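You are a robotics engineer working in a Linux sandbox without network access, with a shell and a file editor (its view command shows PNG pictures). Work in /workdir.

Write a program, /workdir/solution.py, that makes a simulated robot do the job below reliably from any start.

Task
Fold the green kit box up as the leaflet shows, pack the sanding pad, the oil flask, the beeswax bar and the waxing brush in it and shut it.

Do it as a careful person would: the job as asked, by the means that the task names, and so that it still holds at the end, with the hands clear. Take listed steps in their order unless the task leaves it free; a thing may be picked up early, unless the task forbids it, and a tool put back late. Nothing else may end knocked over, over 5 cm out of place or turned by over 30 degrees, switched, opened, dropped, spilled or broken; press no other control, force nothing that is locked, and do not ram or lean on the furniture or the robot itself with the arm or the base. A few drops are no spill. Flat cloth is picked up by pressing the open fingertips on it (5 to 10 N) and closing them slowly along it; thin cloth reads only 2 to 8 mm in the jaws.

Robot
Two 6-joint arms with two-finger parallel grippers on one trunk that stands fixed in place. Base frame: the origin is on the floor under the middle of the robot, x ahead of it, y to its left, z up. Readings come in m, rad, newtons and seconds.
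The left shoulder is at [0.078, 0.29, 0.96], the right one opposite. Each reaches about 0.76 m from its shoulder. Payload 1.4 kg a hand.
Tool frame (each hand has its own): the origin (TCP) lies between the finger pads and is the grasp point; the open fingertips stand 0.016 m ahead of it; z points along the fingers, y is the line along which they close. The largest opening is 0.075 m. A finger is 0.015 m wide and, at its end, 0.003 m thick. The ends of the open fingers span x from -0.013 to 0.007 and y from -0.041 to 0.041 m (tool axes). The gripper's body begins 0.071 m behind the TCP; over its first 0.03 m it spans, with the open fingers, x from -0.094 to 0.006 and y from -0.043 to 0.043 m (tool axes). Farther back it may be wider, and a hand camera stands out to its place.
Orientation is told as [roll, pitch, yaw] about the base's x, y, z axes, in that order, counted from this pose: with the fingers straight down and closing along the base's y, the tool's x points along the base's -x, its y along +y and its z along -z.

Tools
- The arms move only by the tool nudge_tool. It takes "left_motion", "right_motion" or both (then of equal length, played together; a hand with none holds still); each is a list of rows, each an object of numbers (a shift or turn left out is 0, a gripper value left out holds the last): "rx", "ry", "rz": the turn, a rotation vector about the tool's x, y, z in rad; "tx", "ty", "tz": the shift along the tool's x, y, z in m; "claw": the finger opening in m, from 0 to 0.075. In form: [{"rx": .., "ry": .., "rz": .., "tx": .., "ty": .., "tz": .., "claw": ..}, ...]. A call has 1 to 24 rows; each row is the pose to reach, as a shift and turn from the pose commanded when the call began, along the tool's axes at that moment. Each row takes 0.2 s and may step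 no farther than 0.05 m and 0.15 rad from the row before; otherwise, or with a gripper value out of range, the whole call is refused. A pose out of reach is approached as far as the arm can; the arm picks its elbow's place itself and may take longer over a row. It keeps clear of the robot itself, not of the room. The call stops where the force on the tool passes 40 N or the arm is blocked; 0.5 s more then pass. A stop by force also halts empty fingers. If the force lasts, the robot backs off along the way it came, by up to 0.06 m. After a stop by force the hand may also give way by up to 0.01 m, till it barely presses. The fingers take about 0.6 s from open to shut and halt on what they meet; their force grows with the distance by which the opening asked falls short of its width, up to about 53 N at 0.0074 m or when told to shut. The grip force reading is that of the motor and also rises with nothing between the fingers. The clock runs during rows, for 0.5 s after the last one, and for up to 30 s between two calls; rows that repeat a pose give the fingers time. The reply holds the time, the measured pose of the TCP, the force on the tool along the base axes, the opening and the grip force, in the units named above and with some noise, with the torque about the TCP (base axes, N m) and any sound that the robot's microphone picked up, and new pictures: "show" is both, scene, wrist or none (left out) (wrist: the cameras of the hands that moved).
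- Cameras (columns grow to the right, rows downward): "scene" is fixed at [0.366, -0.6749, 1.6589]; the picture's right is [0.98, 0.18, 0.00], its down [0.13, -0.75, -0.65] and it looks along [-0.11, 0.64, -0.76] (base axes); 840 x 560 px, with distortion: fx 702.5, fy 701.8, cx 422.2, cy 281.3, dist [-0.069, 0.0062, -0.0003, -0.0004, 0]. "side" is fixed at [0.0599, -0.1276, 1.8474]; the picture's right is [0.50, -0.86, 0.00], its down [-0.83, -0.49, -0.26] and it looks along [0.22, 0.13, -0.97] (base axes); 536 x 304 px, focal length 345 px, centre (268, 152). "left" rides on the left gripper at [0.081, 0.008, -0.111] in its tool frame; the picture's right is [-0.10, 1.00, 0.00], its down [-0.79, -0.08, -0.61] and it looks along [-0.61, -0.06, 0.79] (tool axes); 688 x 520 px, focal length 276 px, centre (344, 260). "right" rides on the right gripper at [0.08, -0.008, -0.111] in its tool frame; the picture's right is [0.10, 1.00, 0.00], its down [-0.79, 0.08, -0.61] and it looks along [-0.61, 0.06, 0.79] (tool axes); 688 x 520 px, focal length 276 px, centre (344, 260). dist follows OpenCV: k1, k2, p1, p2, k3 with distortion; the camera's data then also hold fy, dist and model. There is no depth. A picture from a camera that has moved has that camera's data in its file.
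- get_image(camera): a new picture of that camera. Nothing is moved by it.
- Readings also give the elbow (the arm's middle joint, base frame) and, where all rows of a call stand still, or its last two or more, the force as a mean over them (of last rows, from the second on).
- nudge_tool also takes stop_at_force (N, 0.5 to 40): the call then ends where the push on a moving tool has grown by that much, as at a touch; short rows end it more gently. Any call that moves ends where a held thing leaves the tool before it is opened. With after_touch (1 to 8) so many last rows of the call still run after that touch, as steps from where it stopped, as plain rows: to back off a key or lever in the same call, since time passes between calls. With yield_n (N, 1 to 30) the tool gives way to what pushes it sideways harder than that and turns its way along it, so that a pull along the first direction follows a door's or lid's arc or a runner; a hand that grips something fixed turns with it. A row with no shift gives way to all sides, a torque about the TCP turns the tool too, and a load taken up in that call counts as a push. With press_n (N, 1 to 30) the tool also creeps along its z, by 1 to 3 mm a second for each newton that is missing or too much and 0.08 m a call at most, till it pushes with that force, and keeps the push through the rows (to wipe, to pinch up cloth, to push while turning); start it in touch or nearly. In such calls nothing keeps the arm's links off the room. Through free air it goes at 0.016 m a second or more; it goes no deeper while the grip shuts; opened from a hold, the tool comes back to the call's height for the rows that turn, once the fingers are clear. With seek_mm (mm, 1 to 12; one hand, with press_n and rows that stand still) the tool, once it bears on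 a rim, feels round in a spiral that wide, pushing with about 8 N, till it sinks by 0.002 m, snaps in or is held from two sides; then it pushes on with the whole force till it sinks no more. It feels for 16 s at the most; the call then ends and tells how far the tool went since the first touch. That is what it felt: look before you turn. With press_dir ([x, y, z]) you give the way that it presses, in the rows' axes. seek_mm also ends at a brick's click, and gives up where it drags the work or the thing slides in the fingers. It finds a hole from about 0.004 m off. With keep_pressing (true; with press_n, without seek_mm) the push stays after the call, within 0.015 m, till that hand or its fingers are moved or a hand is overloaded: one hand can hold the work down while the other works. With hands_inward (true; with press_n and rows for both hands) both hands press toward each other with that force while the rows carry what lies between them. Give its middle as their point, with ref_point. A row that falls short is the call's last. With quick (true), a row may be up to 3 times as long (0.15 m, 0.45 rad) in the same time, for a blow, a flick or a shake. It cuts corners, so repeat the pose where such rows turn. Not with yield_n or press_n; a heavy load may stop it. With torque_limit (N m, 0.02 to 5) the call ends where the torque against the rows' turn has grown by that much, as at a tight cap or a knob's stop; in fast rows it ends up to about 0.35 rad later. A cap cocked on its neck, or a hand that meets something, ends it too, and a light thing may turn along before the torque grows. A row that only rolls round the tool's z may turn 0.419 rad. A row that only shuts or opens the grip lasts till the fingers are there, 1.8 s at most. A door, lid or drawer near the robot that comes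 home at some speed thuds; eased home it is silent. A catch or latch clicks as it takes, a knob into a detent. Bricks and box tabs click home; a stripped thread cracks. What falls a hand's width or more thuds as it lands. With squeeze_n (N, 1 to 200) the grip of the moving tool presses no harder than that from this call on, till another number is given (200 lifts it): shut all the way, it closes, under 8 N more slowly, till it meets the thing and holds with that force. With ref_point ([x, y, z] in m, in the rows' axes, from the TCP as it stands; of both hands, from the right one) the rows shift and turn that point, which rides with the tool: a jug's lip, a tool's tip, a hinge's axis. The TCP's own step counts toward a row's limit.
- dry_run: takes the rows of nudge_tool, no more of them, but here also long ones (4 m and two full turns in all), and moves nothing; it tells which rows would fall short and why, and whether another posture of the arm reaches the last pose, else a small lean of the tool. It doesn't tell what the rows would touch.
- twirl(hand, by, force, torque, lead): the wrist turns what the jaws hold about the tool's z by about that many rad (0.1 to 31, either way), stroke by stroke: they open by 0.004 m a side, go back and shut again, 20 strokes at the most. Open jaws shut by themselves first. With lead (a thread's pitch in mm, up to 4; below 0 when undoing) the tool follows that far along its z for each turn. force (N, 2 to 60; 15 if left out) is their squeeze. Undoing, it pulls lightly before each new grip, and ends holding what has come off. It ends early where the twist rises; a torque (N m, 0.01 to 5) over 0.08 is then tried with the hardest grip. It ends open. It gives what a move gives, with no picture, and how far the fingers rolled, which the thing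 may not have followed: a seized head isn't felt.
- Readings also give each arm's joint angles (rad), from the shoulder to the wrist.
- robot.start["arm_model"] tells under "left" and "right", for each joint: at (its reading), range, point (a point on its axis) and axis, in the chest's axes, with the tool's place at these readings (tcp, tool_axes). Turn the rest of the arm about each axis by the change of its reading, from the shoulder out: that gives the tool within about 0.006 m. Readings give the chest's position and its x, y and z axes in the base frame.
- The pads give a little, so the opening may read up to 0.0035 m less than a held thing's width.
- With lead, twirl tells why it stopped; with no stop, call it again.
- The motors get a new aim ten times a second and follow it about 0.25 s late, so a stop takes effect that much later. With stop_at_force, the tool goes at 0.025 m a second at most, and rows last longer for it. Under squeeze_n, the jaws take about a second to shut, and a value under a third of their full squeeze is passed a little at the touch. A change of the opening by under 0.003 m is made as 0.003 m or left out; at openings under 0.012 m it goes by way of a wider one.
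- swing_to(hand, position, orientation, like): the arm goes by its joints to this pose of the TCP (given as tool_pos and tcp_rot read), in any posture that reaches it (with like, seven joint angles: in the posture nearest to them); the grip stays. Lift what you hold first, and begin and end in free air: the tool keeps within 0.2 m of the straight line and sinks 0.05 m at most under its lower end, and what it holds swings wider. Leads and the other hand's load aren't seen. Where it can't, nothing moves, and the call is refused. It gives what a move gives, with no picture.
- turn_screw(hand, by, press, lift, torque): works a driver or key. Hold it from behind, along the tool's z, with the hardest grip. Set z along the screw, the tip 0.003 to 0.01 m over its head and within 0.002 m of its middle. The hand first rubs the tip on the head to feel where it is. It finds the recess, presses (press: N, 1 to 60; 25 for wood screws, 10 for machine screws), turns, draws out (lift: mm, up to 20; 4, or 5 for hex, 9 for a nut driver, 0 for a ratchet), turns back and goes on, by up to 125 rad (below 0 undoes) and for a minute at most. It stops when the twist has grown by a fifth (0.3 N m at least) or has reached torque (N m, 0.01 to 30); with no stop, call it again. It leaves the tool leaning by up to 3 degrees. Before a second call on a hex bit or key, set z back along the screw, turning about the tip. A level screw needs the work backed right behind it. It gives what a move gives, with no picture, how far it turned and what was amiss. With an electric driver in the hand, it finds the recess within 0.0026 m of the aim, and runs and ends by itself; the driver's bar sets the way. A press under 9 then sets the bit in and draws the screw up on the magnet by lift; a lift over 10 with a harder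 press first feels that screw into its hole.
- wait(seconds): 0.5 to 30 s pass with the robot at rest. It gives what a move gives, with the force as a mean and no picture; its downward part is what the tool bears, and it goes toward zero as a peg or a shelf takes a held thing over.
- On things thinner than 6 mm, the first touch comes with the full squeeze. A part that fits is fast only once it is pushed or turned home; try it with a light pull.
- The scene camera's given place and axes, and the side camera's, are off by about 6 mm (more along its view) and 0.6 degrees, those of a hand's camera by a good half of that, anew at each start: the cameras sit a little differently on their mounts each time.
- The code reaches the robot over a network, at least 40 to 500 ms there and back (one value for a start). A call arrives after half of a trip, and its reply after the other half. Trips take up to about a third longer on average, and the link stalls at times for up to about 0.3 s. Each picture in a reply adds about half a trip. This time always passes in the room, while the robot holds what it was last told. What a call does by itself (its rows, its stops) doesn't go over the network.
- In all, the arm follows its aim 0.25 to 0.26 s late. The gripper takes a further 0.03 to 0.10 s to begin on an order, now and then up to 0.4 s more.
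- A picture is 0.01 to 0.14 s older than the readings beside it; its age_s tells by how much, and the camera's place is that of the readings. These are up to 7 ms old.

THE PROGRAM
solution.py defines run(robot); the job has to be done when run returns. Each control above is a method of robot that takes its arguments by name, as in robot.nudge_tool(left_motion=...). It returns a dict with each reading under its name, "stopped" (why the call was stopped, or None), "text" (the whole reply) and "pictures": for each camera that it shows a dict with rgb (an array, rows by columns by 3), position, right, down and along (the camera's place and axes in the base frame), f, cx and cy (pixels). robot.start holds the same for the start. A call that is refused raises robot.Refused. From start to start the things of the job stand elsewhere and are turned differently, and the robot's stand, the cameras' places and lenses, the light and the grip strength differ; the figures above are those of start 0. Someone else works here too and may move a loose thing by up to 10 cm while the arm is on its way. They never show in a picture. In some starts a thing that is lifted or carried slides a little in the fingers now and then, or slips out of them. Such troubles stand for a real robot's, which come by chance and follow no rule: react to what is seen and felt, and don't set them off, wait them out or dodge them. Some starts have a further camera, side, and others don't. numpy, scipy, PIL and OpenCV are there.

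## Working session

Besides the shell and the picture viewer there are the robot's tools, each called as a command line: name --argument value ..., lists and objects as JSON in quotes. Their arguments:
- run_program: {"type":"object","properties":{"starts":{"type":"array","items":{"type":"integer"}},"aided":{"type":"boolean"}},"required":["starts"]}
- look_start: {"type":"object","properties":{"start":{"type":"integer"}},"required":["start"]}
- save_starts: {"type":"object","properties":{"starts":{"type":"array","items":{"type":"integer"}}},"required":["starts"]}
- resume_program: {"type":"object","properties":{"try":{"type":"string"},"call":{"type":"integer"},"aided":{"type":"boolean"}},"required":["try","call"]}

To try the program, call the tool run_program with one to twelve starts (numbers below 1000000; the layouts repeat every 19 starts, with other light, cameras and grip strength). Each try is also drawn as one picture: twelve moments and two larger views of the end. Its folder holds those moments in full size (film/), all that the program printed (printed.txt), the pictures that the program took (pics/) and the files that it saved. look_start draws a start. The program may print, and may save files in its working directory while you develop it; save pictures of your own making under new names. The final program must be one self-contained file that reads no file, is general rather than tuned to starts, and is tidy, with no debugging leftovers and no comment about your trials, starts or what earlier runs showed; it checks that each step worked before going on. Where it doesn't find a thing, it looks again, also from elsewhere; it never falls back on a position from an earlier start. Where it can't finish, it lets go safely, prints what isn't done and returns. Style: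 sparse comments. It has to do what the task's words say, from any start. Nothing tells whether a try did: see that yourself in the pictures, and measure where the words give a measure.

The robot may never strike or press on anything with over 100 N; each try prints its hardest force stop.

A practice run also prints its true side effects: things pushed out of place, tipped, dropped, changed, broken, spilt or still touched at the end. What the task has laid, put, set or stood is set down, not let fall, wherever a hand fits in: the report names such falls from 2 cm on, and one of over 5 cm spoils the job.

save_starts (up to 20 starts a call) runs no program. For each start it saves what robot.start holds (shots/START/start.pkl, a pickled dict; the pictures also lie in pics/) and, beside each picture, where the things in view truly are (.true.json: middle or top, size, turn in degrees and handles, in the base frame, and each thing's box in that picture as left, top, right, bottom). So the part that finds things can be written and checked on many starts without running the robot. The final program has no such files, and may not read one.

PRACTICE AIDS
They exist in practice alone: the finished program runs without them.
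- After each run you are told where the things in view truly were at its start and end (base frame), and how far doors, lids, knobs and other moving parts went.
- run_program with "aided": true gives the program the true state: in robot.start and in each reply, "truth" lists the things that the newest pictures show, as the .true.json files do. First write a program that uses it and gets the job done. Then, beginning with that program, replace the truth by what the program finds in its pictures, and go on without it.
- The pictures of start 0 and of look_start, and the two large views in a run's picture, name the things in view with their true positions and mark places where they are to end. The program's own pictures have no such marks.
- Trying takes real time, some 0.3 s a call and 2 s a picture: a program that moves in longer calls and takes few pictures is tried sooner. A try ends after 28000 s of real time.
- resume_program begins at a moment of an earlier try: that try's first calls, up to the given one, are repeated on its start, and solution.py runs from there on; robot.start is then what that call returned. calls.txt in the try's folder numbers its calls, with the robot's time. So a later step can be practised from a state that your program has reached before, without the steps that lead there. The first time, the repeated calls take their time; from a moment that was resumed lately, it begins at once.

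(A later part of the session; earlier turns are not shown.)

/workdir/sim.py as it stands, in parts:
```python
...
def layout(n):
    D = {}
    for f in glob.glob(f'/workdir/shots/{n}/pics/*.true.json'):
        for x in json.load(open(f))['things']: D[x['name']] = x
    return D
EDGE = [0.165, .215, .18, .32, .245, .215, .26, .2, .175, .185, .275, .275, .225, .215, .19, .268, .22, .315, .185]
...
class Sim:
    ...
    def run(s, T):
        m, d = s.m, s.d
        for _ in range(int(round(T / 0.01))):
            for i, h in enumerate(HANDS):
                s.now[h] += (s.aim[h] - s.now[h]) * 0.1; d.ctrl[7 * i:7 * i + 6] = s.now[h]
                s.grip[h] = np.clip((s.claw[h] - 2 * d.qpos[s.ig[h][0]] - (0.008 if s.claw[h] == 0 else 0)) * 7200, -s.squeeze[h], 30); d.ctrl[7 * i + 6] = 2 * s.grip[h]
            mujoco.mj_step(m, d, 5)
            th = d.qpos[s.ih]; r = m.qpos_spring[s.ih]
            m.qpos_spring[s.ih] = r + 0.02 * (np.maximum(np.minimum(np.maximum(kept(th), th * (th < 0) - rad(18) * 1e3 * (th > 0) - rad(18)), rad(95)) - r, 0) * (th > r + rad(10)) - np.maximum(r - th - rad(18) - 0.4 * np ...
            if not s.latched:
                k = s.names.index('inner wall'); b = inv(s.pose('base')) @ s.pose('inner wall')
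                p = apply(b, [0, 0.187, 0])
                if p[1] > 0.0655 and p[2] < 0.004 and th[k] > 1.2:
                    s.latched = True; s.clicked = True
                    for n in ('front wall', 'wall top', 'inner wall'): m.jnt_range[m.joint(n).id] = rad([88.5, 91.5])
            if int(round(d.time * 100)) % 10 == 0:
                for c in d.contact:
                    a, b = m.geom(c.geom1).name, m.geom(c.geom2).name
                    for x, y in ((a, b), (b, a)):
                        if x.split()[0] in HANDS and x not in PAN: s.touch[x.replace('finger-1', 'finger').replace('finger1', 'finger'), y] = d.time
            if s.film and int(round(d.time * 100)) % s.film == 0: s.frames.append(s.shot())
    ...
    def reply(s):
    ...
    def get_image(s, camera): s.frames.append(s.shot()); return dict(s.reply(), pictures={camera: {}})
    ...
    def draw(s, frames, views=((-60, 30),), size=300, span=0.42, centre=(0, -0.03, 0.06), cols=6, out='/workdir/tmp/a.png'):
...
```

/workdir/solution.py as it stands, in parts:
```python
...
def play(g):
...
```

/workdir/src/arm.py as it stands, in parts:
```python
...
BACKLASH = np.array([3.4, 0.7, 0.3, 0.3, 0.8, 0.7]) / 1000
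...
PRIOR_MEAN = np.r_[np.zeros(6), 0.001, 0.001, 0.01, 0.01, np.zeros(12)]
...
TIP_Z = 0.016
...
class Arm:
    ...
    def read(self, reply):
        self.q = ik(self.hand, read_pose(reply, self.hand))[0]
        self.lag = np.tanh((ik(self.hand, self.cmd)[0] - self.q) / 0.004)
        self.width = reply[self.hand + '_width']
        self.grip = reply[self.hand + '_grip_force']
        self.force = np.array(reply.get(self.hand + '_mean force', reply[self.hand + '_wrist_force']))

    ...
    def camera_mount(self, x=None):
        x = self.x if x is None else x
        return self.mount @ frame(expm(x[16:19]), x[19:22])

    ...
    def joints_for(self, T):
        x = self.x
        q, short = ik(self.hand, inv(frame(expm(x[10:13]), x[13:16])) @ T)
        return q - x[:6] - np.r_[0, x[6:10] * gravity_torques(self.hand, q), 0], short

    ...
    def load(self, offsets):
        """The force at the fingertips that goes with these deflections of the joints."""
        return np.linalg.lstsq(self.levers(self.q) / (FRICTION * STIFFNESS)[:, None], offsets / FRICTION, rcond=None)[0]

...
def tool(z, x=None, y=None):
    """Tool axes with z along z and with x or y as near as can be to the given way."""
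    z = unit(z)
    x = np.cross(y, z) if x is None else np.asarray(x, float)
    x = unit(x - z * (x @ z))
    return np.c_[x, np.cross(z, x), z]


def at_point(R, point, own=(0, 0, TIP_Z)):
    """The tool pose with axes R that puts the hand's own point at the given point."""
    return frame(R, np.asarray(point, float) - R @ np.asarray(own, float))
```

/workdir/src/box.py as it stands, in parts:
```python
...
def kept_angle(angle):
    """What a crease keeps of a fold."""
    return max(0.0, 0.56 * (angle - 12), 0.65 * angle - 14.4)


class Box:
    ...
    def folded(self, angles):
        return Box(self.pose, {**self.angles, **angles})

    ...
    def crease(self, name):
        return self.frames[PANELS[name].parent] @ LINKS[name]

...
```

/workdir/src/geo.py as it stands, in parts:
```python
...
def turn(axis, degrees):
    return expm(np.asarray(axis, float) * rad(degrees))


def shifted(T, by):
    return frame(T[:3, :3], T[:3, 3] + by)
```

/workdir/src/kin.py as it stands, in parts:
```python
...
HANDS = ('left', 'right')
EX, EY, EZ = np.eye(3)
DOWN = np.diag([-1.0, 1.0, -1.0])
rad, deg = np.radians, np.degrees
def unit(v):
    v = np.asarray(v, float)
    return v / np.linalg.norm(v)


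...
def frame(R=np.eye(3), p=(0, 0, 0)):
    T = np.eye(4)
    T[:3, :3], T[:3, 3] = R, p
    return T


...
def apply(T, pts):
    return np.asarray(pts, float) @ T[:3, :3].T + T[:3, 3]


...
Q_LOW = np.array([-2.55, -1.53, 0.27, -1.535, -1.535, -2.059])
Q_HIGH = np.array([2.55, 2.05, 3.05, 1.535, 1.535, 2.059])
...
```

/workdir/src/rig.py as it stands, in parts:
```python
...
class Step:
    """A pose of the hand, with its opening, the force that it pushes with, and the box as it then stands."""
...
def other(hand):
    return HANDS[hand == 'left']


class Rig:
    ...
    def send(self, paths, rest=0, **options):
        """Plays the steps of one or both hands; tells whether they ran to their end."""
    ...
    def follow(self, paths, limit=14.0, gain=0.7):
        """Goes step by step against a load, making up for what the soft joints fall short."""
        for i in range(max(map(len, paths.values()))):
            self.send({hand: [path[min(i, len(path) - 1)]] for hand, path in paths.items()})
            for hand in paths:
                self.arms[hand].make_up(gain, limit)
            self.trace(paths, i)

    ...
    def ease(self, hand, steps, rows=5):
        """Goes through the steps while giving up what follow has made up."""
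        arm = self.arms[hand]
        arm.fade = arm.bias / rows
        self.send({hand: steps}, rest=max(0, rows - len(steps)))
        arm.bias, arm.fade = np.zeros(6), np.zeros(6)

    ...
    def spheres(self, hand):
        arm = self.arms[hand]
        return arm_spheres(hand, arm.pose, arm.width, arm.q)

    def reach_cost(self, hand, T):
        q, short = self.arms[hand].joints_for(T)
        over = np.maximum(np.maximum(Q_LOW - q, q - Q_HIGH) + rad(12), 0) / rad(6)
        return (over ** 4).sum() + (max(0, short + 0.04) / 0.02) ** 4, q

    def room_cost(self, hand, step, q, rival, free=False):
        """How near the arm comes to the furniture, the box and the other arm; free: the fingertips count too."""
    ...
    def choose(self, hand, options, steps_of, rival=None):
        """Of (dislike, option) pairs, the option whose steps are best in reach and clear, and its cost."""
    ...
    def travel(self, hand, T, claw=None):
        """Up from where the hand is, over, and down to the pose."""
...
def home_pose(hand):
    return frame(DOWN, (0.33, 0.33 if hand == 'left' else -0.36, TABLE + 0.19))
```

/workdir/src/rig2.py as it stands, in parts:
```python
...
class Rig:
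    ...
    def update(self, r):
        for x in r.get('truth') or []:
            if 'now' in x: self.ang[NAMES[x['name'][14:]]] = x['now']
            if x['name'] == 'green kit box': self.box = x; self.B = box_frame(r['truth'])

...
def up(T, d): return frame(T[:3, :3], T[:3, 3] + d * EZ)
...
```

```bash
cd /workdir && python3 - <<'EOF'
s=open('/workdir/sim.py').read()
a=s.index("            m.qpos_spring[s.ih] = r + 0.02"); b=s.index("            if not s.latched")
s=s[:a]+"            m.qpos_spring[s.ih] = r + 0.02 * (np.clip(r, np.minimum(kept(th), th - rad(12)), th + rad(18) + 0.4 * np.maximum(-th - rad(15), 0)) - r)\n"+s[b:]
open('/workdir/sim.py','w').write(s)
EOF
cat > src/fold.py <<'EOF'


# ---------------------------------------------------------------- folding
SOUND_PLAN = 25


def hand_axes(F, tilt, lean, roll):
    """Pointing at a panel that lies flat in F, tilted over its crease and leaning along it; at roll 0 the jaws close across it."""
    return F[:3, :3] @ turn(EY, -tilt) @ turn(EX, -lean) @ turn(EZ, roll) @ tool(-EZ, x=EY)


def finger_points(claw, side):
    sides = (1, -1) if side == 0 else (side,)
    return np.vstack([(EDGES + [0, claw / 2, 0]) * [1, s, 1] for s in sides])


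def against(box, name, R, along, overlap, claw=0.0, side=0, back=0.0, flank=True):
    """The pose in which a finger (side 0: both, shut) touches a panel's outer face, its tip that far in from the free edge.

    With flank, a panel that has not come upright yet is met by the finger's flank on its edge.
    """
    F, length = box.frames[name], PANELS[name].length
    out, normal = F[:3, 0], F[:3, 2]
    own = (0.002, side * claw / 2, TIP_Z)
    edge = apply(F, (length, along, -CARD / 2))
    if flank and normal[2] > 0:
        tip, away = edge - EZ * min(overlap, edge[2] - TABLE - 0.003), unit(np.cross(F[:3, 1], EZ))
    else:
        tip, away = edge - overlap * out, -normal
    T = at_point(R, tip, own)
    p = (apply(T, finger_points(claw, side)) - edge) @ F[:3, :3]
    depth = p[:, 2] / -(away @ normal)
    reach = p[:, 0] + depth * (away @ out)
    on = (reach < 0.001) & (np.abs(p[:, 1] + along - (PANELS[name].low[1] + PANELS[name].high[1]) / 2) < (PANELS[name].high[1] - PANELS[name].low[1]) / 2)
    return shifted(T, away * (back + (depth[on].max() if on.any() else depth[np.argmin(reach)])))


def plan(rig, hand, what, options, steps_of):
    option, cost = rig.choose(hand, options, steps_of)
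    rig.planned(hand, what, option, cost, steps_of)
    return option


def hold_down(rig, hand, name, spots, away, force=26.0):
    """Presses a panel to the table with shut fingertips, the hand leaning away from the work."""
    F = rig.box.frames[name]
    heading = deg(np.arctan2(away[1], away[0]))

    def steps(option):
        spot, swing, lean, roll = option
        R = turn(EZ, heading + swing) @ turn(EY, lean) @ turn(EZ, roll) @ DOWN
        own = (0.007 if R[2, 0] < 0 else -0.003, 0, TIP_Z)
        return [Step(at_point(R, apply(F, (*spot, CARD / 2)), own), 0.0, -force * EZ, own)]
    options = [(i + (swing / 30) ** 2 + ((lean - 42) / 10) ** 2 + (roll % 180 != 0) * 0.5, (spot, swing, lean, roll))
               for (i, spot), swing, lean, roll in product(enumerate(spots), range(-60, 61, 15), (20, 30, 36, 42, 48), range(0, 360, 30))]
    option, cost = rig.choose(hand, options, steps, rival=np.array([[0, 0, 9, 0]]))
    rig.planned(hand, 'hold', option, cost, steps)
    step, = steps(option)
    rig.travel(hand, shifted(step.T, 0.012 * EZ), 0.0)
    rig.send({hand: [Step(step.T, 0.0, step.push * part, step.point) for part in (0, 0.2, 0.5, 0.8, 1)]}, rest=1)
    rig.holding = step


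def let_go(rig, hand):
    step = rig.holding
    rig.send({hand: [Step(step.T, 0.0, step.push * part, step.point) for part in (0.6, 0.3, 0)] + [Step(shifted(step.T, z * EZ)) for z in (0.01, 0.03)]})


def peel(rig, hand, names, places, down=20.0, squeeze=16.0):
    """Lifts a flat panel's edge: one fingertip pins the card inside the crease, the other pinches the edge up."""
    box, arm = rig.box, rig.arms[hand]
    H = box.crease(names[0])
    length = sum(PANELS[name].length for name in names)
    rest = sum(box.angles[name] for name in names)
    opening = min(OPEN, length + 0.018)

    def grip(option, angle, inside, pin=None):
        along, lean, roll, _ = option
        span = np.array([inside + length * np.cos(rad(angle)), length * np.sin(rad(angle))])
        R = hand_axes(H, deg(np.arctan2(span[1], span[0])) - 3, lean, roll)
        width = np.linalg.norm(span) if angle else opening
        own = np.array([0.007 if R[2, 0] < -0.02 else -0.003, np.sign(-R[:, 1] @ H[:3, 0]) * width / 2, TIP_Z])
        pin = apply(H, (-inside, along, CARD / 2)) if pin is None else pin
        return Step(at_point(R, pin, own), width, -down * EZ, own, box.folded({name: (rest + angle) / len(names) for name in names}))

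    inside = opening - length - 0.005
    options = [(i * 0.3 + (lean / 20) ** 2 + ((50 - top) / 8) ** 2, (along, lean, roll, top))
               for (i, along), lean, roll, top in product(enumerate(places), (0, 12, -12, 24, -24, 34, -34), (0, 180), (50, 44, 38, 32, 26))]
    option = plan(rig, hand, 'peel ' + names[-1], options, lambda o: [grip(o, angle, inside) for angle in (0, o[3])])
    start = grip(option, 0, inside)
    middle = start.point * [1, 0.6, 1]
    rig.travel(hand, shifted(start.T, (0.012 + length * np.sin(rad(rest))) * EZ), opening)
    rig.follow({hand: [Step(shifted(start.T, 0.006 * EZ))] * 2}, limit=3)
    rig.send({hand: [Step(start.T, None, start.push * part, middle) for part in (0, 0.4, 1)]}, rest=1)
    rig.send({hand: [Step(start.T, 0.0, start.push, middle)]}, rest=5, squeeze_n=squeeze)
    width = arm.width
    pin = apply(arm.pose, start.point * [1, width / opening, 1])
    pin[2] = TABLE + CARD
    inside = width - length + 0.001
    steps = [grip(option, angle, inside, pin) for angle in np.arange(3, option[3] + 1, 3)]
    for step in steps:
        step.claw = None
    for part in np.array_split(steps, rig.parts):
        rig.send({hand: list(part)})
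        rig.trace({hand: part}, len(part) - 1)
    lifted = arm.width > length - 0.006
    last = steps[-1]
    rig.send({hand: [Step(last.T, OPEN, last.push, last.point)]}, rest=2, squeeze_n=200)
    rig.ease(hand, [Step(last.T, None, last.push * 0.4, last.point), Step(last.T), Step(shifted(last.T, 0.015 * EZ))])
    rig.box = box.folded({name: kept_angle((rest + option[3]) / len(names)) for name in names})
    return lifted


def overhang(R, F):
    """How far the shut fingers' flank that faces the crease hangs over."""
    p = finger_points(0, 0) @ R.T
    low, high = p[p[:, 2] < p[:, 2].min() + 0.005], p[p[:, 2] < p[:, 2].min() + 0.025]
    return deg(np.arctan2((low @ F[:3, 0]).min() - (high @ F[:3, 0]).min(), 0.02))


def fold_over(rig, hand, name, top, places):
    """Pushes a raised panel over with the shut fingers, then lets it spring back to what it keeps."""
    box = rig.box
    H, rest = box.crease(name), box.angles[name]
    overlap = 0.38 * PANELS[name].length

    def push(option, angle, back=0.0):
        along, tilt, lean, roll = option
        now = box.folded({name: angle})
        return Step(against(now, name, hand_axes(H, tilt, lean, roll), along, overlap, back=back), 0.0, box=now)

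    hang = {(t, l, r): overhang(hand_axes(H, t, l, r), H) for t, l, r in product((-25, -15, -5, 5, 15, 25), (0, 15, -15, 30, -30, 42, -42), range(0, 360, 45))}
    options = [(i * 0.3 + (max(0, h + 5) / 12) ** 2 + (pose[0] / 30) ** 2 + (pose[1] / 30) ** 2 + (pose[2] % 90 != 0) * 0.3, (along, *pose))
               for i, along in enumerate(places) for pose, h in hang.items() if h < 45]
    option = plan(rig, hand, 'fold ' + name, options, lambda o: [push(o, rest, 0.008), push(o, 80), push(o, top)])
    rig.travel(hand, shifted(push(option, rest, 0.008).T, 0.004 * EZ), 0.0)
    rig.follow({hand: [push(option, rest, 0.008), push(option, rest, 0.003)]}, limit=3)
    angles = np.linspace(rest, top, int((top - rest) / 9) + 2)
    rig.follow({hand: [push(option, angle, -0.004 * (angle < 45)) for angle in angles] + [push(option, top)]})
    kept = kept_angle(top)
    rig.ease(hand, [push(option, angle) for angle in np.linspace(top, kept - 10, 12)] + [push(option, kept - 10, 0.006)], rows=8)
    rig.box = box.folded({name: kept})


def fold_ear(rig, hand, name, top=157):
    """One finger sweeps the ear in, the other backs the side wall, and the jaws close the fold."""
    box = rig.box
    H, rest = box.crease(name), box.angles[name]
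    wall = box.frames[PANELS[name].parent]
    upward = np.sign(H[2, 1])

    def push(option, angle, back=0.0):
        tilts, lean, roll = option
        tilt = np.interp(angle, (20, 110), tilts)
        z = -(wall[:3, 0] * np.cos(rad(tilt)) + wall[:3, 2] * np.sin(rad(tilt)))
        R = tool(z, y=wall[:3, 2]) @ turn(EY, lean) @ turn(EZ, roll)
        side = 1 if roll == 0 else -1
        now = box.folded({name: angle})
        T = against(now, name, R, -0.008 * upward, 0.018 + 0.012 * (angle > 90) * (angle - 90) / 60, 0.0, side, back, flank=False)
        behind = (apply(T, finger_points(0, -side)[::4]) - wall[:3, 3]) @ wall[:3, :3]
        claw = float(np.clip(behind[behind[:, 0] < 0.053, 2].max() + CARD / 2 + np.interp(angle, (90, 130), (0.006, 0)), 0, OPEN)) if angle > 15 else 0.0
        return Step(T @ frame(p=(0, -side * claw / 2, 0)), claw, box=now)

    options = [((first / 25) ** 2 + (last / 8) ** 2 + (lean / 25) ** 2, ((first, last), lean, roll))
               for first, last, lean, roll in product((0, 15, 30), (0, 8, 16), (0, 12, -12, 24, -24, 34, -34), (0, 180))]
    option = plan(rig, hand, 'fold ' + name, options, lambda o: [push(o, rest, 0.012), push(o, 50), push(o, 100), push(o, top)])
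    rig.travel(hand, push(option, rest, 0.012).T, 0.0)
    angles = np.linspace(rest, top, int((top - rest) / 15) + 2)
    rig.follow({hand: [push(option, angle) for angle in angles] + [push(option, top)]}, limit=6)
    kept = kept_angle(top)
    rig.ease(hand, [push(option, angle) for angle in np.linspace(top, kept - 8, 10)])
    rig.box = box.folded({name: kept})


FRONT = ('front wall', 'wall top', 'inner wall')


def roll_front(rig, hand):
    """Pushes the front wall up by its inner wall, rolls that over the ears and pinches its tabs home."""
    box, arm = rig.box, rig.arms[hand]
    H = box.crease('front wall')
    rest = sum(box.angles[name] for name in FRONT)

    def state(total):
        wall = np.interp(total, (rest, rest + 40, 150), (box.angles['front wall'], 28, 90))
        return box.folded({'front wall': wall, 'wall top': (total - wall) / 2, 'inner wall': (total - wall) / 2})

    def push(option, total, back=0.0):
        along, first, lean, roll = option
        now = state(total)
        R = hand_axes(H, np.interp(total, (60, 150, 195, 255), (first, -15, -22, 0)), lean, roll)
        side = np.sign(-R[:, 1] @ H[:3, 0])
        if total < 150:
            return Step(against(now, 'inner wall', R, along, 0.022, back=back), 0.0, box=now)
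        T = against(now, 'inner wall', R, along, np.interp(total, (150, 270), (0.022, 0.014)), 0.0, side, back, flank=False)
        behind = (apply(T, finger_points(0, -side)[::4]) - H[:3, 3]) @ H[:3, :3]
        needed = (CARD / 2 - behind[behind[:, 2] < max(0.055, behind[0, 2] + 0.002), 0].min()) / abs(R[:, 1] @ H[:3, 0])
        claw = float(np.clip(needed + np.interp(total, (170, 205), (0.012, 0)), 0, OPEN))
        return Step(T @ frame(p=(0, -side * claw / 2, 0)), claw, box=now)

    options = [((along / 0.02) ** 2 + ((first + 15) / 12) ** 2 + (lean / 18) ** 2, (along, first, lean, roll))
               for along, first, lean, roll in product((0, 0.015, -0.015), (-15, -5, 5, 15), (0, 12, -12, 24, -24), (0, 180))]
    option = plan(rig, hand, 'roll', options, lambda o: [push(o, rest, 0.008)] + [push(o, total) for total in (100, 149, 185, 220, 270)])
    rig.travel(hand, shifted(push(option, rest, 0.008).T, 0.004 * EZ), 0.0)
    rig.follow({hand: [push(option, rest, 0.008), push(option, rest, 0.003)]}, limit=3)
    totals = np.linspace(rest, 260, 26)
    rig.follow({hand: [push(option, total, -0.004 * (total < 45)) for total in totals]})
    home = push(option, 270)
    rig.send({hand: [Step(home.T, 0.0)]}, rest=4, squeeze_n=40)
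    rig.trace({hand: [home]}, 0)
    rig.ease(hand, [Step(home.T, 0.03)])
    rig.box = state(270).folded({name: 90 for name in PANELS if 'side' in name or 'front ear' in name})
EOF
cat > src/dev.py <<'EOF'

import pickle, base64, zlib
np.set_printoptions(precision=1, suppress=True, linewidth=170)
def short(n): return ''.join(w[0] for w in n.split()) if ' ' in n else n[:2]
class DevRig(Rig):
    parts = 1; verbose = True
    def __init__(self, robot, state=None):
        self.calls = 0; self.true = dict.fromkeys(PANELS, 0.0); self.things = {}; self.log = []
        if state:
            self.__dict__.update(pickle.loads(zlib.decompress(base64.b64decode(state))))
            for k in ('arms',): self.arms = {h: Arm.__new__(Arm) for h in HANDS}
            for h in HANDS: self.arms[h].__dict__.update(self.arm_dicts[h])
            self.box = Box(*self.box_state); self.robot = robot; self.sounds = []
            if self.hold_state: self.holding = Step(*self.hold_state)
            self.calls -= 1
        else: Rig.__init__(self, robot); self.calls = -1
        self.note(robot.start)
    def mark(self, name):
        d = {k: v for k, v in self.__dict__.items() if k not in ('robot', 'reply', 'arms', 'box', 'holding', 'log')}
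        s = getattr(self, 'holding', None)
        d.update(arm_dicts={h: a.__dict__ for h, a in self.arms.items()}, box_state=(self.box.pose, self.box.angles), hold_state=s and (s.T, s.claw, s.push, s.point))
        open(f'ck_{name}_{self.calls}.txt', 'w').write(base64.b64encode(zlib.compress(pickle.dumps(d))).decode())
        print('MARK', name, self.calls, 't', self.reply['time'], self.status())
    def note(self, r):
        Rig.note(self, r); self.calls += 1
        if 'click' in r['text'] or 'thud' in r['text']: print('  SOUND', [l for l in r['text'].split('\n') if 'click' in l or 'thud' in l])
        for x in r.get('truth') or []:
            if 'now' in x: self.true[x['name'][14:].replace('lid wing', 'wing').replace('lid flap', 'flap')] = x['now']
            else: self.things[x['name']] = x
    def true_pose(self):
        b = self.things['green kit box']
        return frame(turn(EZ, b['yaw'] + 180), (*b['centre'][:2], TABLE))
    def peek(self): self.box = Box(self.true_pose(), self.true)
    def status(self):
        if 'green kit box' not in self.things: return ''
        b = self.things['green kit box']
        return ' '.join(f'{short(k)}={v:.0f}' for k, v in self.true.items() if abs(v) > 1.5) + f" | {b['centre'][0]:.3f} {b['centre'][1]:.3f} {b['yaw']:.0f}" + (f" tilt {b['tilt']}" if b['tilt'] else '')
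    def trace(self, paths, i):
        if not self.verbose: return
        for h, path in paths.items():
            s = path[min(i, len(path) - 1)]; a = self.arms[h]; B = self.box.pose[:3, :3]
            want = ' '.join(f'{short(k)}:{v:.0f}' for k, v in s.box.angles.items() if abs(v - self.box.angles[k]) > .5) if s.box else ''
            print(f'   {h[0]} {want} err', (apply(a.pose, (0, 0, TIP_Z)) - apply(s.T, (0, 0, TIP_Z))) @ B * 1000, 'load', a.load(a.spring - a.q) @ B, f'w {a.width * 1000:.0f}/{-1 if s.claw is None else s.claw * 1000:.0f} g {a.grip:.0f}', self.status())
    def planned(self, hand, what, option, cost, steps_of):
        tight = {}; reach = 0
        for s in steps_of(option):
            c, q = self.reach_cost(hand, s.T); reach = max(reach, c); self.room_cost(hand, s, q, self.spheres(other(hand)))
            for k, v in self.tight.items(): tight[k] = min(v, tight.get(k, 1))
        print(f'{hand[0]} {what}', str(option).replace('np.float64', ''), f'cost {cost:.1f} reach {reach:.1f}', {k: round(v * 1000) for k, v in tight.items() if v < 0})
    def snap(self, *cams):
        for c in cams:
            r = self.robot.get_image(camera=c); p = r['pictures'][c]; self.note(r)
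            if c in HANDS: a = self.arms[c]; p['C'] = a.pose @ a.camera_mount()
            self.log.append(dict(cam=c, p=p, true=dict(self.true), B=self.true_pose(), things=dict(self.things), poses={h: a.pose for h, a in self.arms.items()}, widths={h: a.width for h, a in self.arms.items()}))
def run(robot):
    g = DevRig(robot, STATE)
    try: play(g)
    except Trouble as e: print('TROUBLE', e)
    pickle.dump(g.log, open('log.pkl', 'wb'))
STATE = None
EOF
cat > tmp/lab.py <<'EOF'
import sys,time,os; sys.path.insert(0,'/workdir'); os.chdir('/workdir/tmp')
import sim
for f in 'kin vis0 arm box geo rig fold dev'.split(): exec(compile(open(f'/workdir/src/{f}.py').read(), f, 'exec'))
BACKLASH*=0; PRIOR_MEAN[6:10]=0
def begin(n, **P):
    r=sim.Sim(n, **P); g=DevRig(r); g.peek(); g.leaflet_x=sim.EDGE[n]+0.37
    return r,g
def touches(r):
    print(sorted({(a.split('_')[0] if 'finger' not in a or a.split('_')[1] in ('16',) else a, b) for a,b in r.touch if not a.endswith('_16')}))
EOF
cat > tmp/s2.py <<'EOF'
exec(open('/workdir/tmp/lab.py').read())
r,g=begin(15); t=time.time(); g.parts=4
B=g.box.pose
g.travel('left', home_pose('left'))
hold_down(g,'right','base',[(0,-0.045)],-B[:3,1]); print(g.status())
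r.film=100
for name in ('right side','left side'):
    s=1 if name[0]=='l' else -1
    print(peel(g,'left',[name],[s*0.03,s*0.05,0]), g.status())
    g.peek()
    fold_over(g,'left',name,148,[s*0.03,s*0.05,0]); print(g.status())
print(time.time()-t,r.d.time); touches(r)
pickle.dump((r,g),open('st_sides.pkl','wb'))
r.draw(r.frames[::len(r.frames)//24+1],views=((90,15),),span=.4,centre=(0,0,.1),size=250)
EOF
python3 tmp/s2.py
```

```text
r hold ((0, -0.045), 0, 42, 180) cost 0.0 reach 0.0 {}
 | 0.437 0.067 166
l peel right side (-0.05, -24, 0, 50) cost 1.9 reach 0.2 {}
   l  err [-0.1 -0.2  0.1] load [ 0.   0.  -0.1] w 71/-1 g 0  | 0.437 0.067 166
   l  err [-0.1 -0.2  0.1] load [ 0.   0.  -0.1] w 71/-1 g 0  | 0.437 0.067 166
   l rs:12 err [-0.1 -0.4 -0.2] load [ -2.1   0.6 -18.8] w 59/-1 g 16 rs=12 | 0.437 0.068 166
   l rs:24 err [-3.3 -0.5 -0.6] load [ -1.5   0.5 -18.6] w 53/-1 g 16 rs=23 | 0.437 0.068 166
   l rs:36 err [-5.  -0.5 -1.3] load [ -1.1   0.4 -18.6] w 51/-1 g 16 rs=33 | 0.437 0.068 166
   l rs:48 err [-5.8 -0.4 -1.5] load [ -0.5   0.5 -18.5] w 51/-1 g 16 rs=44 | 0.436 0.068 166
True rs=17 | 0.436 0.068 166
l fold right side (-0.03, -15, 0, 0) cost 0.4 reach 0.0 {}
   l  err [-0.  0. -0.] load [ 0. -0. -0.] w -2/0 g 45 rs=17 | 0.436 0.068 166
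   l  err [ 0.4 -0.6  0.1] load [-0.5  0.3  1.2] w -2/0 g 45 rs=17 | 0.436 0.068 166
   l  err [-2.8  0.7 -1. ] load [0.2 0.  0.4] w -2/0 g 45 rs=16 | 0.436 0.068 166
   l rs:25 err [-7.3  0.7 -2.6] load [ 1.2 -0.1 -0.1] w -2/0 g 45 rs=14 | 0.436 0.068 166
   l rs:34 err [-10.1   0.8  -4. ] load [2.1 0.  0.4] w -2/0 g 45 rs=20 | 0.436 0.068 166
   l rs:43 err [-12.7   0.9  -4.8] load [3.3 0.1 0.5] w -2/0 g 45 rs=27 | 0.436 0.068 166
   l rs:52 err [-10.6   0.9  -4. ] load [ 4.3 -0.1  0.2] w -2/0 g 45 rs=35 | 0.436 0.068 166
   l rs:60 err [-14.    1.   -4.4] load [ 6.2 -0.4 -1.2] w -2/0 g 44 rs=41 | 0.437 0.068 166
   l rs:69 err [-17.    1.   -3.4] load [ 9.2 -1.2 -4.8] w -2/0 g 44 rs=47 | 0.437 0.068 166
   l rs:78 err [-19.9   0.9  -1.8] load [ 13.3  -2.5 -10.6] w -2/0 g 44 rs=54 | 0.437 0.068 166
   l rs:87 err [13.1 -0.6  3.1] load [ 9.4 -1.3 -5.6] w -2/0 g 45 rs=105 | 0.437 0.068 166
   l rs:95 err [ 9.7 -0.6  2.4] load [ 7.8 -0.8 -4. ] w -2/0 g 45 rs=108 | 0.437 0.068 166
   l rs:104 err [ 5.9 -0.7  2.4] load [ 7.5 -0.8 -4.4] w -2/0 g 45 rs=110 | 0.437 0.068 166
   l rs:113 err [ 4.  -0.7  2.5] load [ 7.5 -0.8 -5.1] w -2/0 g 46 rs=115 | 0.437 0.068 166
   l rs:122 err [ 3.3 -0.7  2.5] load [ 7.5 -0.9 -5.7] w -2/0 g 45 rs=122 | 0.437 0.068 166
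   l rs:130 err [ 2.8 -0.8  2.8] load [ 7.8 -1.1 -6.8] w -2/0 g 45 rs=129 | 0.437 0.068 166
   l rs:139 err [ 2.7 -0.8  2.9] load [ 7.9 -1.1 -7.7] w -2/0 g 45 rs=137 rfe=-2 rbe=-2 | 0.437 0.068 166
   l rs:148 err [ 1.6 -0.8  4.5] load [  9.   -1.7 -10.5] w -2/0 g 45 rs=142 rfe=-4 rbe=-4 | 0.437 0.068 166
   l rs:148 err [ 2.  -0.9  4. ] load [  9.6  -1.9 -12.2] w -2/0 g 45 rs=143 rfe=-5 rbe=-5 | 0.437 0.068 166
rs=78 | 0.437 0.068 166
l peel left side (0.03, 24, 180, 38) cost 70.6 reach 66.5 {'arm': -4}
!! FORCE left [-59.8  10.4  -5.5]
!! FORCE left [-245.2   41.9   -1.9]
!! FORCE left [-280.5   47.8   -0.6]
   l  err [-18.   -0.9  -1. ] load [ 0.8 -0.  -0.5] w 71/-1 g 0 rs=78 | 0.437 0.068 166
!! FORCE left [-300.    51.2    0.5]
   l  err [-17.8  -1.   -1.1] load [ 1.4  0.  -1. ] w 71/-1 g 0 rs=78 | 0.437 0.068 166
!! FORCE left [506.5 -82.2  32.9]
!! FORCE left [297.3 -50.   27.9]
   l ls:9 err [-3.6 -0.4 -3.8] load [  5.   -1.4 -20.9] w -1/-1 g 16 rs=78 | 0.438 0.068 166
   l ls:18 err [-2.6 -0.6 -7.6] load [  5.9  -2.1 -20.9] w -1/-1 g 16 rs=78 | 0.439 0.067 166
!! FORCE left [-16.3   0.5  38.4]
   l ls:27 err [ -0.9  -0.9 -11.4] load [-6.5  3.4 -8.9] w -1/-1 g 16 rs=78 | 0.440 0.068 166
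!! FORCE left [-29.5   5.5  47.5]
   l ls:36 err [-0.8 -1.1  6.3] load [  0.1   0.1 -18.3] w -1/-1 g 16 rs=78 | 0.441 0.068 165
!! FORCE left [-32.7   9.1  46.5]
False rs=78 | 0.446 0.069 163
l fold left side (0.05, 15, 30, 0) cost 8.5 reach 0.0 {}
   l  err [ 0.1 -0.4  2.6] load [ 0.5 -0.1 -0.7] w -2/0 g 45 rs=78 | 0.446 0.069 163
   l  err [ 4.6 -0.4  2.7] load [-0.4  0.1 -0.6] w -2/0 g 45 rs=78 | 0.446 0.069 163
   l  err [ 3.5 -0.3  2.7] load [-0.6  0.1 -0.8] w -2/0 g 45 rs=78 | 0.446 0.069 163
   l ls:9 err [-13.   -0.5   2.6] load [ 3.2 -0.5 -3.3] w -2/0 g 45 rs=78 | 0.446 0.069 163
   l ls:18 err [-13.   -0.6   2.5] load [ 5.8 -1.  -5.1] w -2/0 g 45 rs=78 | 0.447 0.069 163
   l ls:26 err [-11.9  -0.9   1.9] load [ 8.1 -1.3 -6.6] w -2/0 g 45 rs=78 | 0.447 0.069 163
   l ls:35 err [22.8  1.5 -7.1] load [-0.5  0.1  0.2] w -2/0 g 45 rs=78 | 0.447 0.069 163
   l ls:44 err [ 5.5  0.2 -2.3] load [ 0.   0.1 -0.1] w -2/0 g 45 rs=78 | 0.447 0.069 163
   l ls:52 err [ 1.3 -0.1 -1.4] load [-0.   0.1  0. ] w -2/0 g 45 rs=78 | 0.447 0.069 163
   l ls:61 err [ 0.5 -0.1 -0.6] load [-0.1  0.1  0.1] w -2/0 g 45 rs=78 | 0.447 0.069 163
   l ls:70 err [-0.   0.  -0.5] load [-0.1  0.1  0.1] w -2/0 g 45 rs=78 | 0.447 0.069 163
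   l ls:79 err [-0.1  0.1 -0.4] load [-0.   0.1  0.1] w -2/0 g 45 rs=78 | 0.447 0.069 163
   l ls:87 err [-0.1  0.2 -0.3] load [-0.   0.1  0.1] w -2/0 g 45 rs=78 | 0.447 0.069 163
   l ls:96 err [-0.   0.4 -0.1] load [-0.   0.1  0.1] w -2/0 g 45 rs=78 | 0.447 0.069 163
   l ls:105 err [-0.   0.5 -0.1] load [ 0.  0. -0.] w -2/0 g 45 rs=78 | 0.447 0.069 163
   l ls:113 err [-0.1  0.  -0.1] load [ 0.  0. -0.] w -2/0 g 45 rs=78 | 0.447 0.069 163
   l ls:122 err [-0.  0. -0.] load [ 0.  0. -0.] w -2/0 g 45 rs=78 | 0.447 0.069 163
   l ls:131 err [-0. -0.  0.] load [ 0.   0.  -0.1] w -2/0 g 45 rs=78 | 0.447 0.069 163
   l ls:139 err [-0. -0.  0.] load [ 0.   0.  -0.1] w -2/0 g 45 rs=78 | 0.447 0.069 163
   l ls:148 err [-0.  -0.1  0. ] load [ 0.   0.  -0.1] w -2/0 g 45 rs=78 | 0.447 0.069 163
   l ls:148 err [ 0.1 -0.1  0.1] load [ 0.   0.  -0.1] w -2/0 g 45 rs=78 | 0.447 0.069 163
rs=78 | 0.447 0.069 163
38.539056062698364 106.99999999993203
[('left body', 'base'), ('left body', 'front wall'), ('left body', 'inner wall'), ('left body', 'wall top'), ('left finger_-36', 'base'), ('left finger_-36', 'front wall'), ('left finger_-36', 'inner wall'), ('left finger_-36', 'wall top'), ('left finger_-55', 'base'), ('left finger_-55', 'front wall'), ('left finger_-55', 'inner wall'), ('left finger_-55', 'wall top')]
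```

```bash
cd /workdir && cat > tmp/s3.py <<'EOF'
exec(open('/workdir/tmp/lab.py').read())
from types import SimpleNamespace as NS
st=pickle.load(open('/workdir/shots/0/start.pkl','rb'))
arms={h:Arm(h,st) for h in HANDS}
def J(h,box,name,alongs,yaws=(0,)):
    H=box.crease(name); L=PANELS[name].length; best=(9,)
    for along,lean,roll,yw in product(alongs,range(-40,41,5),(0,180),yaws):
        worst=-9
        for tilt in (-3,30):
            R=H[:3,:3]@turn(EY,-tilt)@turn(EZ,yw)@turn(EX,-lean)@turn(EZ,roll)@tool(-EZ,x=EY)
            own=np.array([0,np.sign(-R[:,1]@H[:3,0])*0.033,TIP_Z])
            T=at_point(R,apply(H,(-0.012,along,0.0015)),own)
            q,s=arms[h].joints_for(T)
            m=np.maximum(Q_LOW-q,q-Q_HIGH).max()
            worst=max(worst,s,m*0.2)
        if worst<best[0]: best=(worst,along,lean,roll,yw)
    return '%4.0f %3.0f %3d %3d %3d'%(best[0]*1000,best[1]*1000,*best[2:])
for n in range(19):
    b=sim.layout(n)['green kit box']; box=Box(frame(turn(EZ,b['yaw']+180),(*b['centre'][:2],TABLE)))
    far,near=('left','right') if n!=17 else ('right','left')
    print('%2d'%n,'far side L',J('left',box,far+' side',(-.06,0,.06)),'| L yaw',J('left',box,far+' side',(-.06,0,.06),(0,-20,20))[:4],'| R',J('right',box,far+' side',(-.06,0,.06)),'| near L',J('left',box,near+' side',(-.06,0,.06))[:4],
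      '| far wing L',J('left',box,far+' wing',(-.02,.02))[:4],'R',J('right',box,far+' wing',(-.02,.02))[:4],'| near wing L',J('left',box,near+' wing',(-.02,.02))[:4],'R',J('right',box,near+' wing',(-.02,.02))[:4],'| flap L',J('left',box,'flap',(-.05,0,.05))[:4],'R',J('right',box,'flap',(-.05,0,.05))[:4])
EOF
python3 tmp/s3.py
```

```text
 0 far side L  -99 -60  40   0   0 | L yaw -136 | R  -24 -60 -40 180   0 | near L -114 | far wing L  -77 R -107 | near wing L -145 R -144 | flap L -119 R -144
 1 far side L -138  60  35   0   0 | L yaw -149 | R   15   0 -40   0   0 | near L -160 | far wing L  -15 R   17 | near wing L  -89 R  -52 | flap L   85 R -195
 2 far side L  -68 -60  40   0   0 | L yaw -119 | R -104 -60 -40 180   0 | near L -108 | far wing L  -61 R -150 | near wing L -137 R -167 | flap L -143 R -130
 3 far side L   -8 -60  40 180   0 | L yaw  -56 | R  -31 -60 -40 180   0 | near L -115 | far wing L    6 R  -97 | near wing L  -78 R -140 | flap L  -51 R -156
 4 far side L  -67   0  40 180   0 | L yaw -115 | R   81 -60 -40   0   0 | near L -136 | far wing L  -13 R   63 | near wing L -110 R  -61 | flap L  -31 R -165
 5 far side L -150 -60  35   0   0 | L yaw -150 | R   41 -60 -40   0   0 | near L -162 | far wing L  -85 R   42 | near wing L -159 R  -45 | flap L   28 R -188
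 6 far side L  -52  60 -40   0   0 | L yaw -100 | R  -78 -60 -40 180   0 | near L -130 | far wing L  -51 R -184 | near wing L -107 R -188 | flap L -178 R  -42
 7 far side L  -70  60 -40 180   0 | L yaw -120 | R -114 -60 -40 180   0 | near L -108 | far wing L  -76 R -175 | near wing L -117 R -189 | flap L -165 R  -94
 8 far side L -119  60 -30 180   0 | L yaw -128 | R  -58 -60 -40 180   0 | near L -111 | far wing L -127 R -167 | near wing L -124 R -190 | flap L -158 R  -93
 9 far side L  -96  60  40   0   0 | L yaw -140 | R  -43 -60 -40 180   0 | near L -150 | far wing L    6 R  -63 | near wing L  -84 R -116 | flap L   30 R -179
10 far side L   18 -60  40   0   0 | L yaw  -40 | R  -51 -60 -40 180   0 | near L  -90 | far wing L   14 R -142 | near wing L  -75 R -152 | flap L  -94 R -143
11 far side L  -29   0  40 180   0 | L yaw  -77 | R   63 -60 -40   0   0 | near L -133 | far wing L   20 R   51 | near wing L  -59 R  -74 | flap L   -8 R -171
12 far side L  -47 -60  40 180   0 | L yaw  -95 | R  -19 -60 -40 180   0 | near L -122 | far wing L  -19 R  -91 | near wing L -120 R -138 | flap L  -81 R -150
13 far side L  -82  60 -40 180   0 | L yaw -132 | R  -42 -60 -40 180   0 | near L -115 | far wing L  -87 R -162 | near wing L -114 R -188 | flap L -164 R  -85
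14 far side L  -91  60  40   0   0 | L yaw -140 | R  -21 -60 -40 180   0 | near L -134 | far wing L  -39 R  -76 | near wing L -136 R -131 | flap L  -45 R -162
15 far side L    6 -60  40 180   0 | L yaw  -44 | R  -67 -60 -40 180   0 | near L -102 | far wing L   14 R -136 | near wing L  -66 R -144 | flap L  -48 R -148
16 far side L  -84 -60  40 180   0 | L yaw -133 | R -152 -60 -40 180   0 | near L -115 | far wing L  -59 R -148 | near wing L -144 R -159 | flap L -106 R -128
17 far side L   13   0  40 180   0 | L yaw  -35 | R  -20 -60 -40 180   0 | near L  -95 | far wing L   16 R   82 | near wing L  -48 R   38 | flap L -187 R  159
18 far side L -145 -60  40   0   0 | L yaw -145 | R  -11 -60 -40   0   0 | near L -158 | far wing L  -76 R  -17 | near wing L -161 R -101 | flap L   -3 R -182
```

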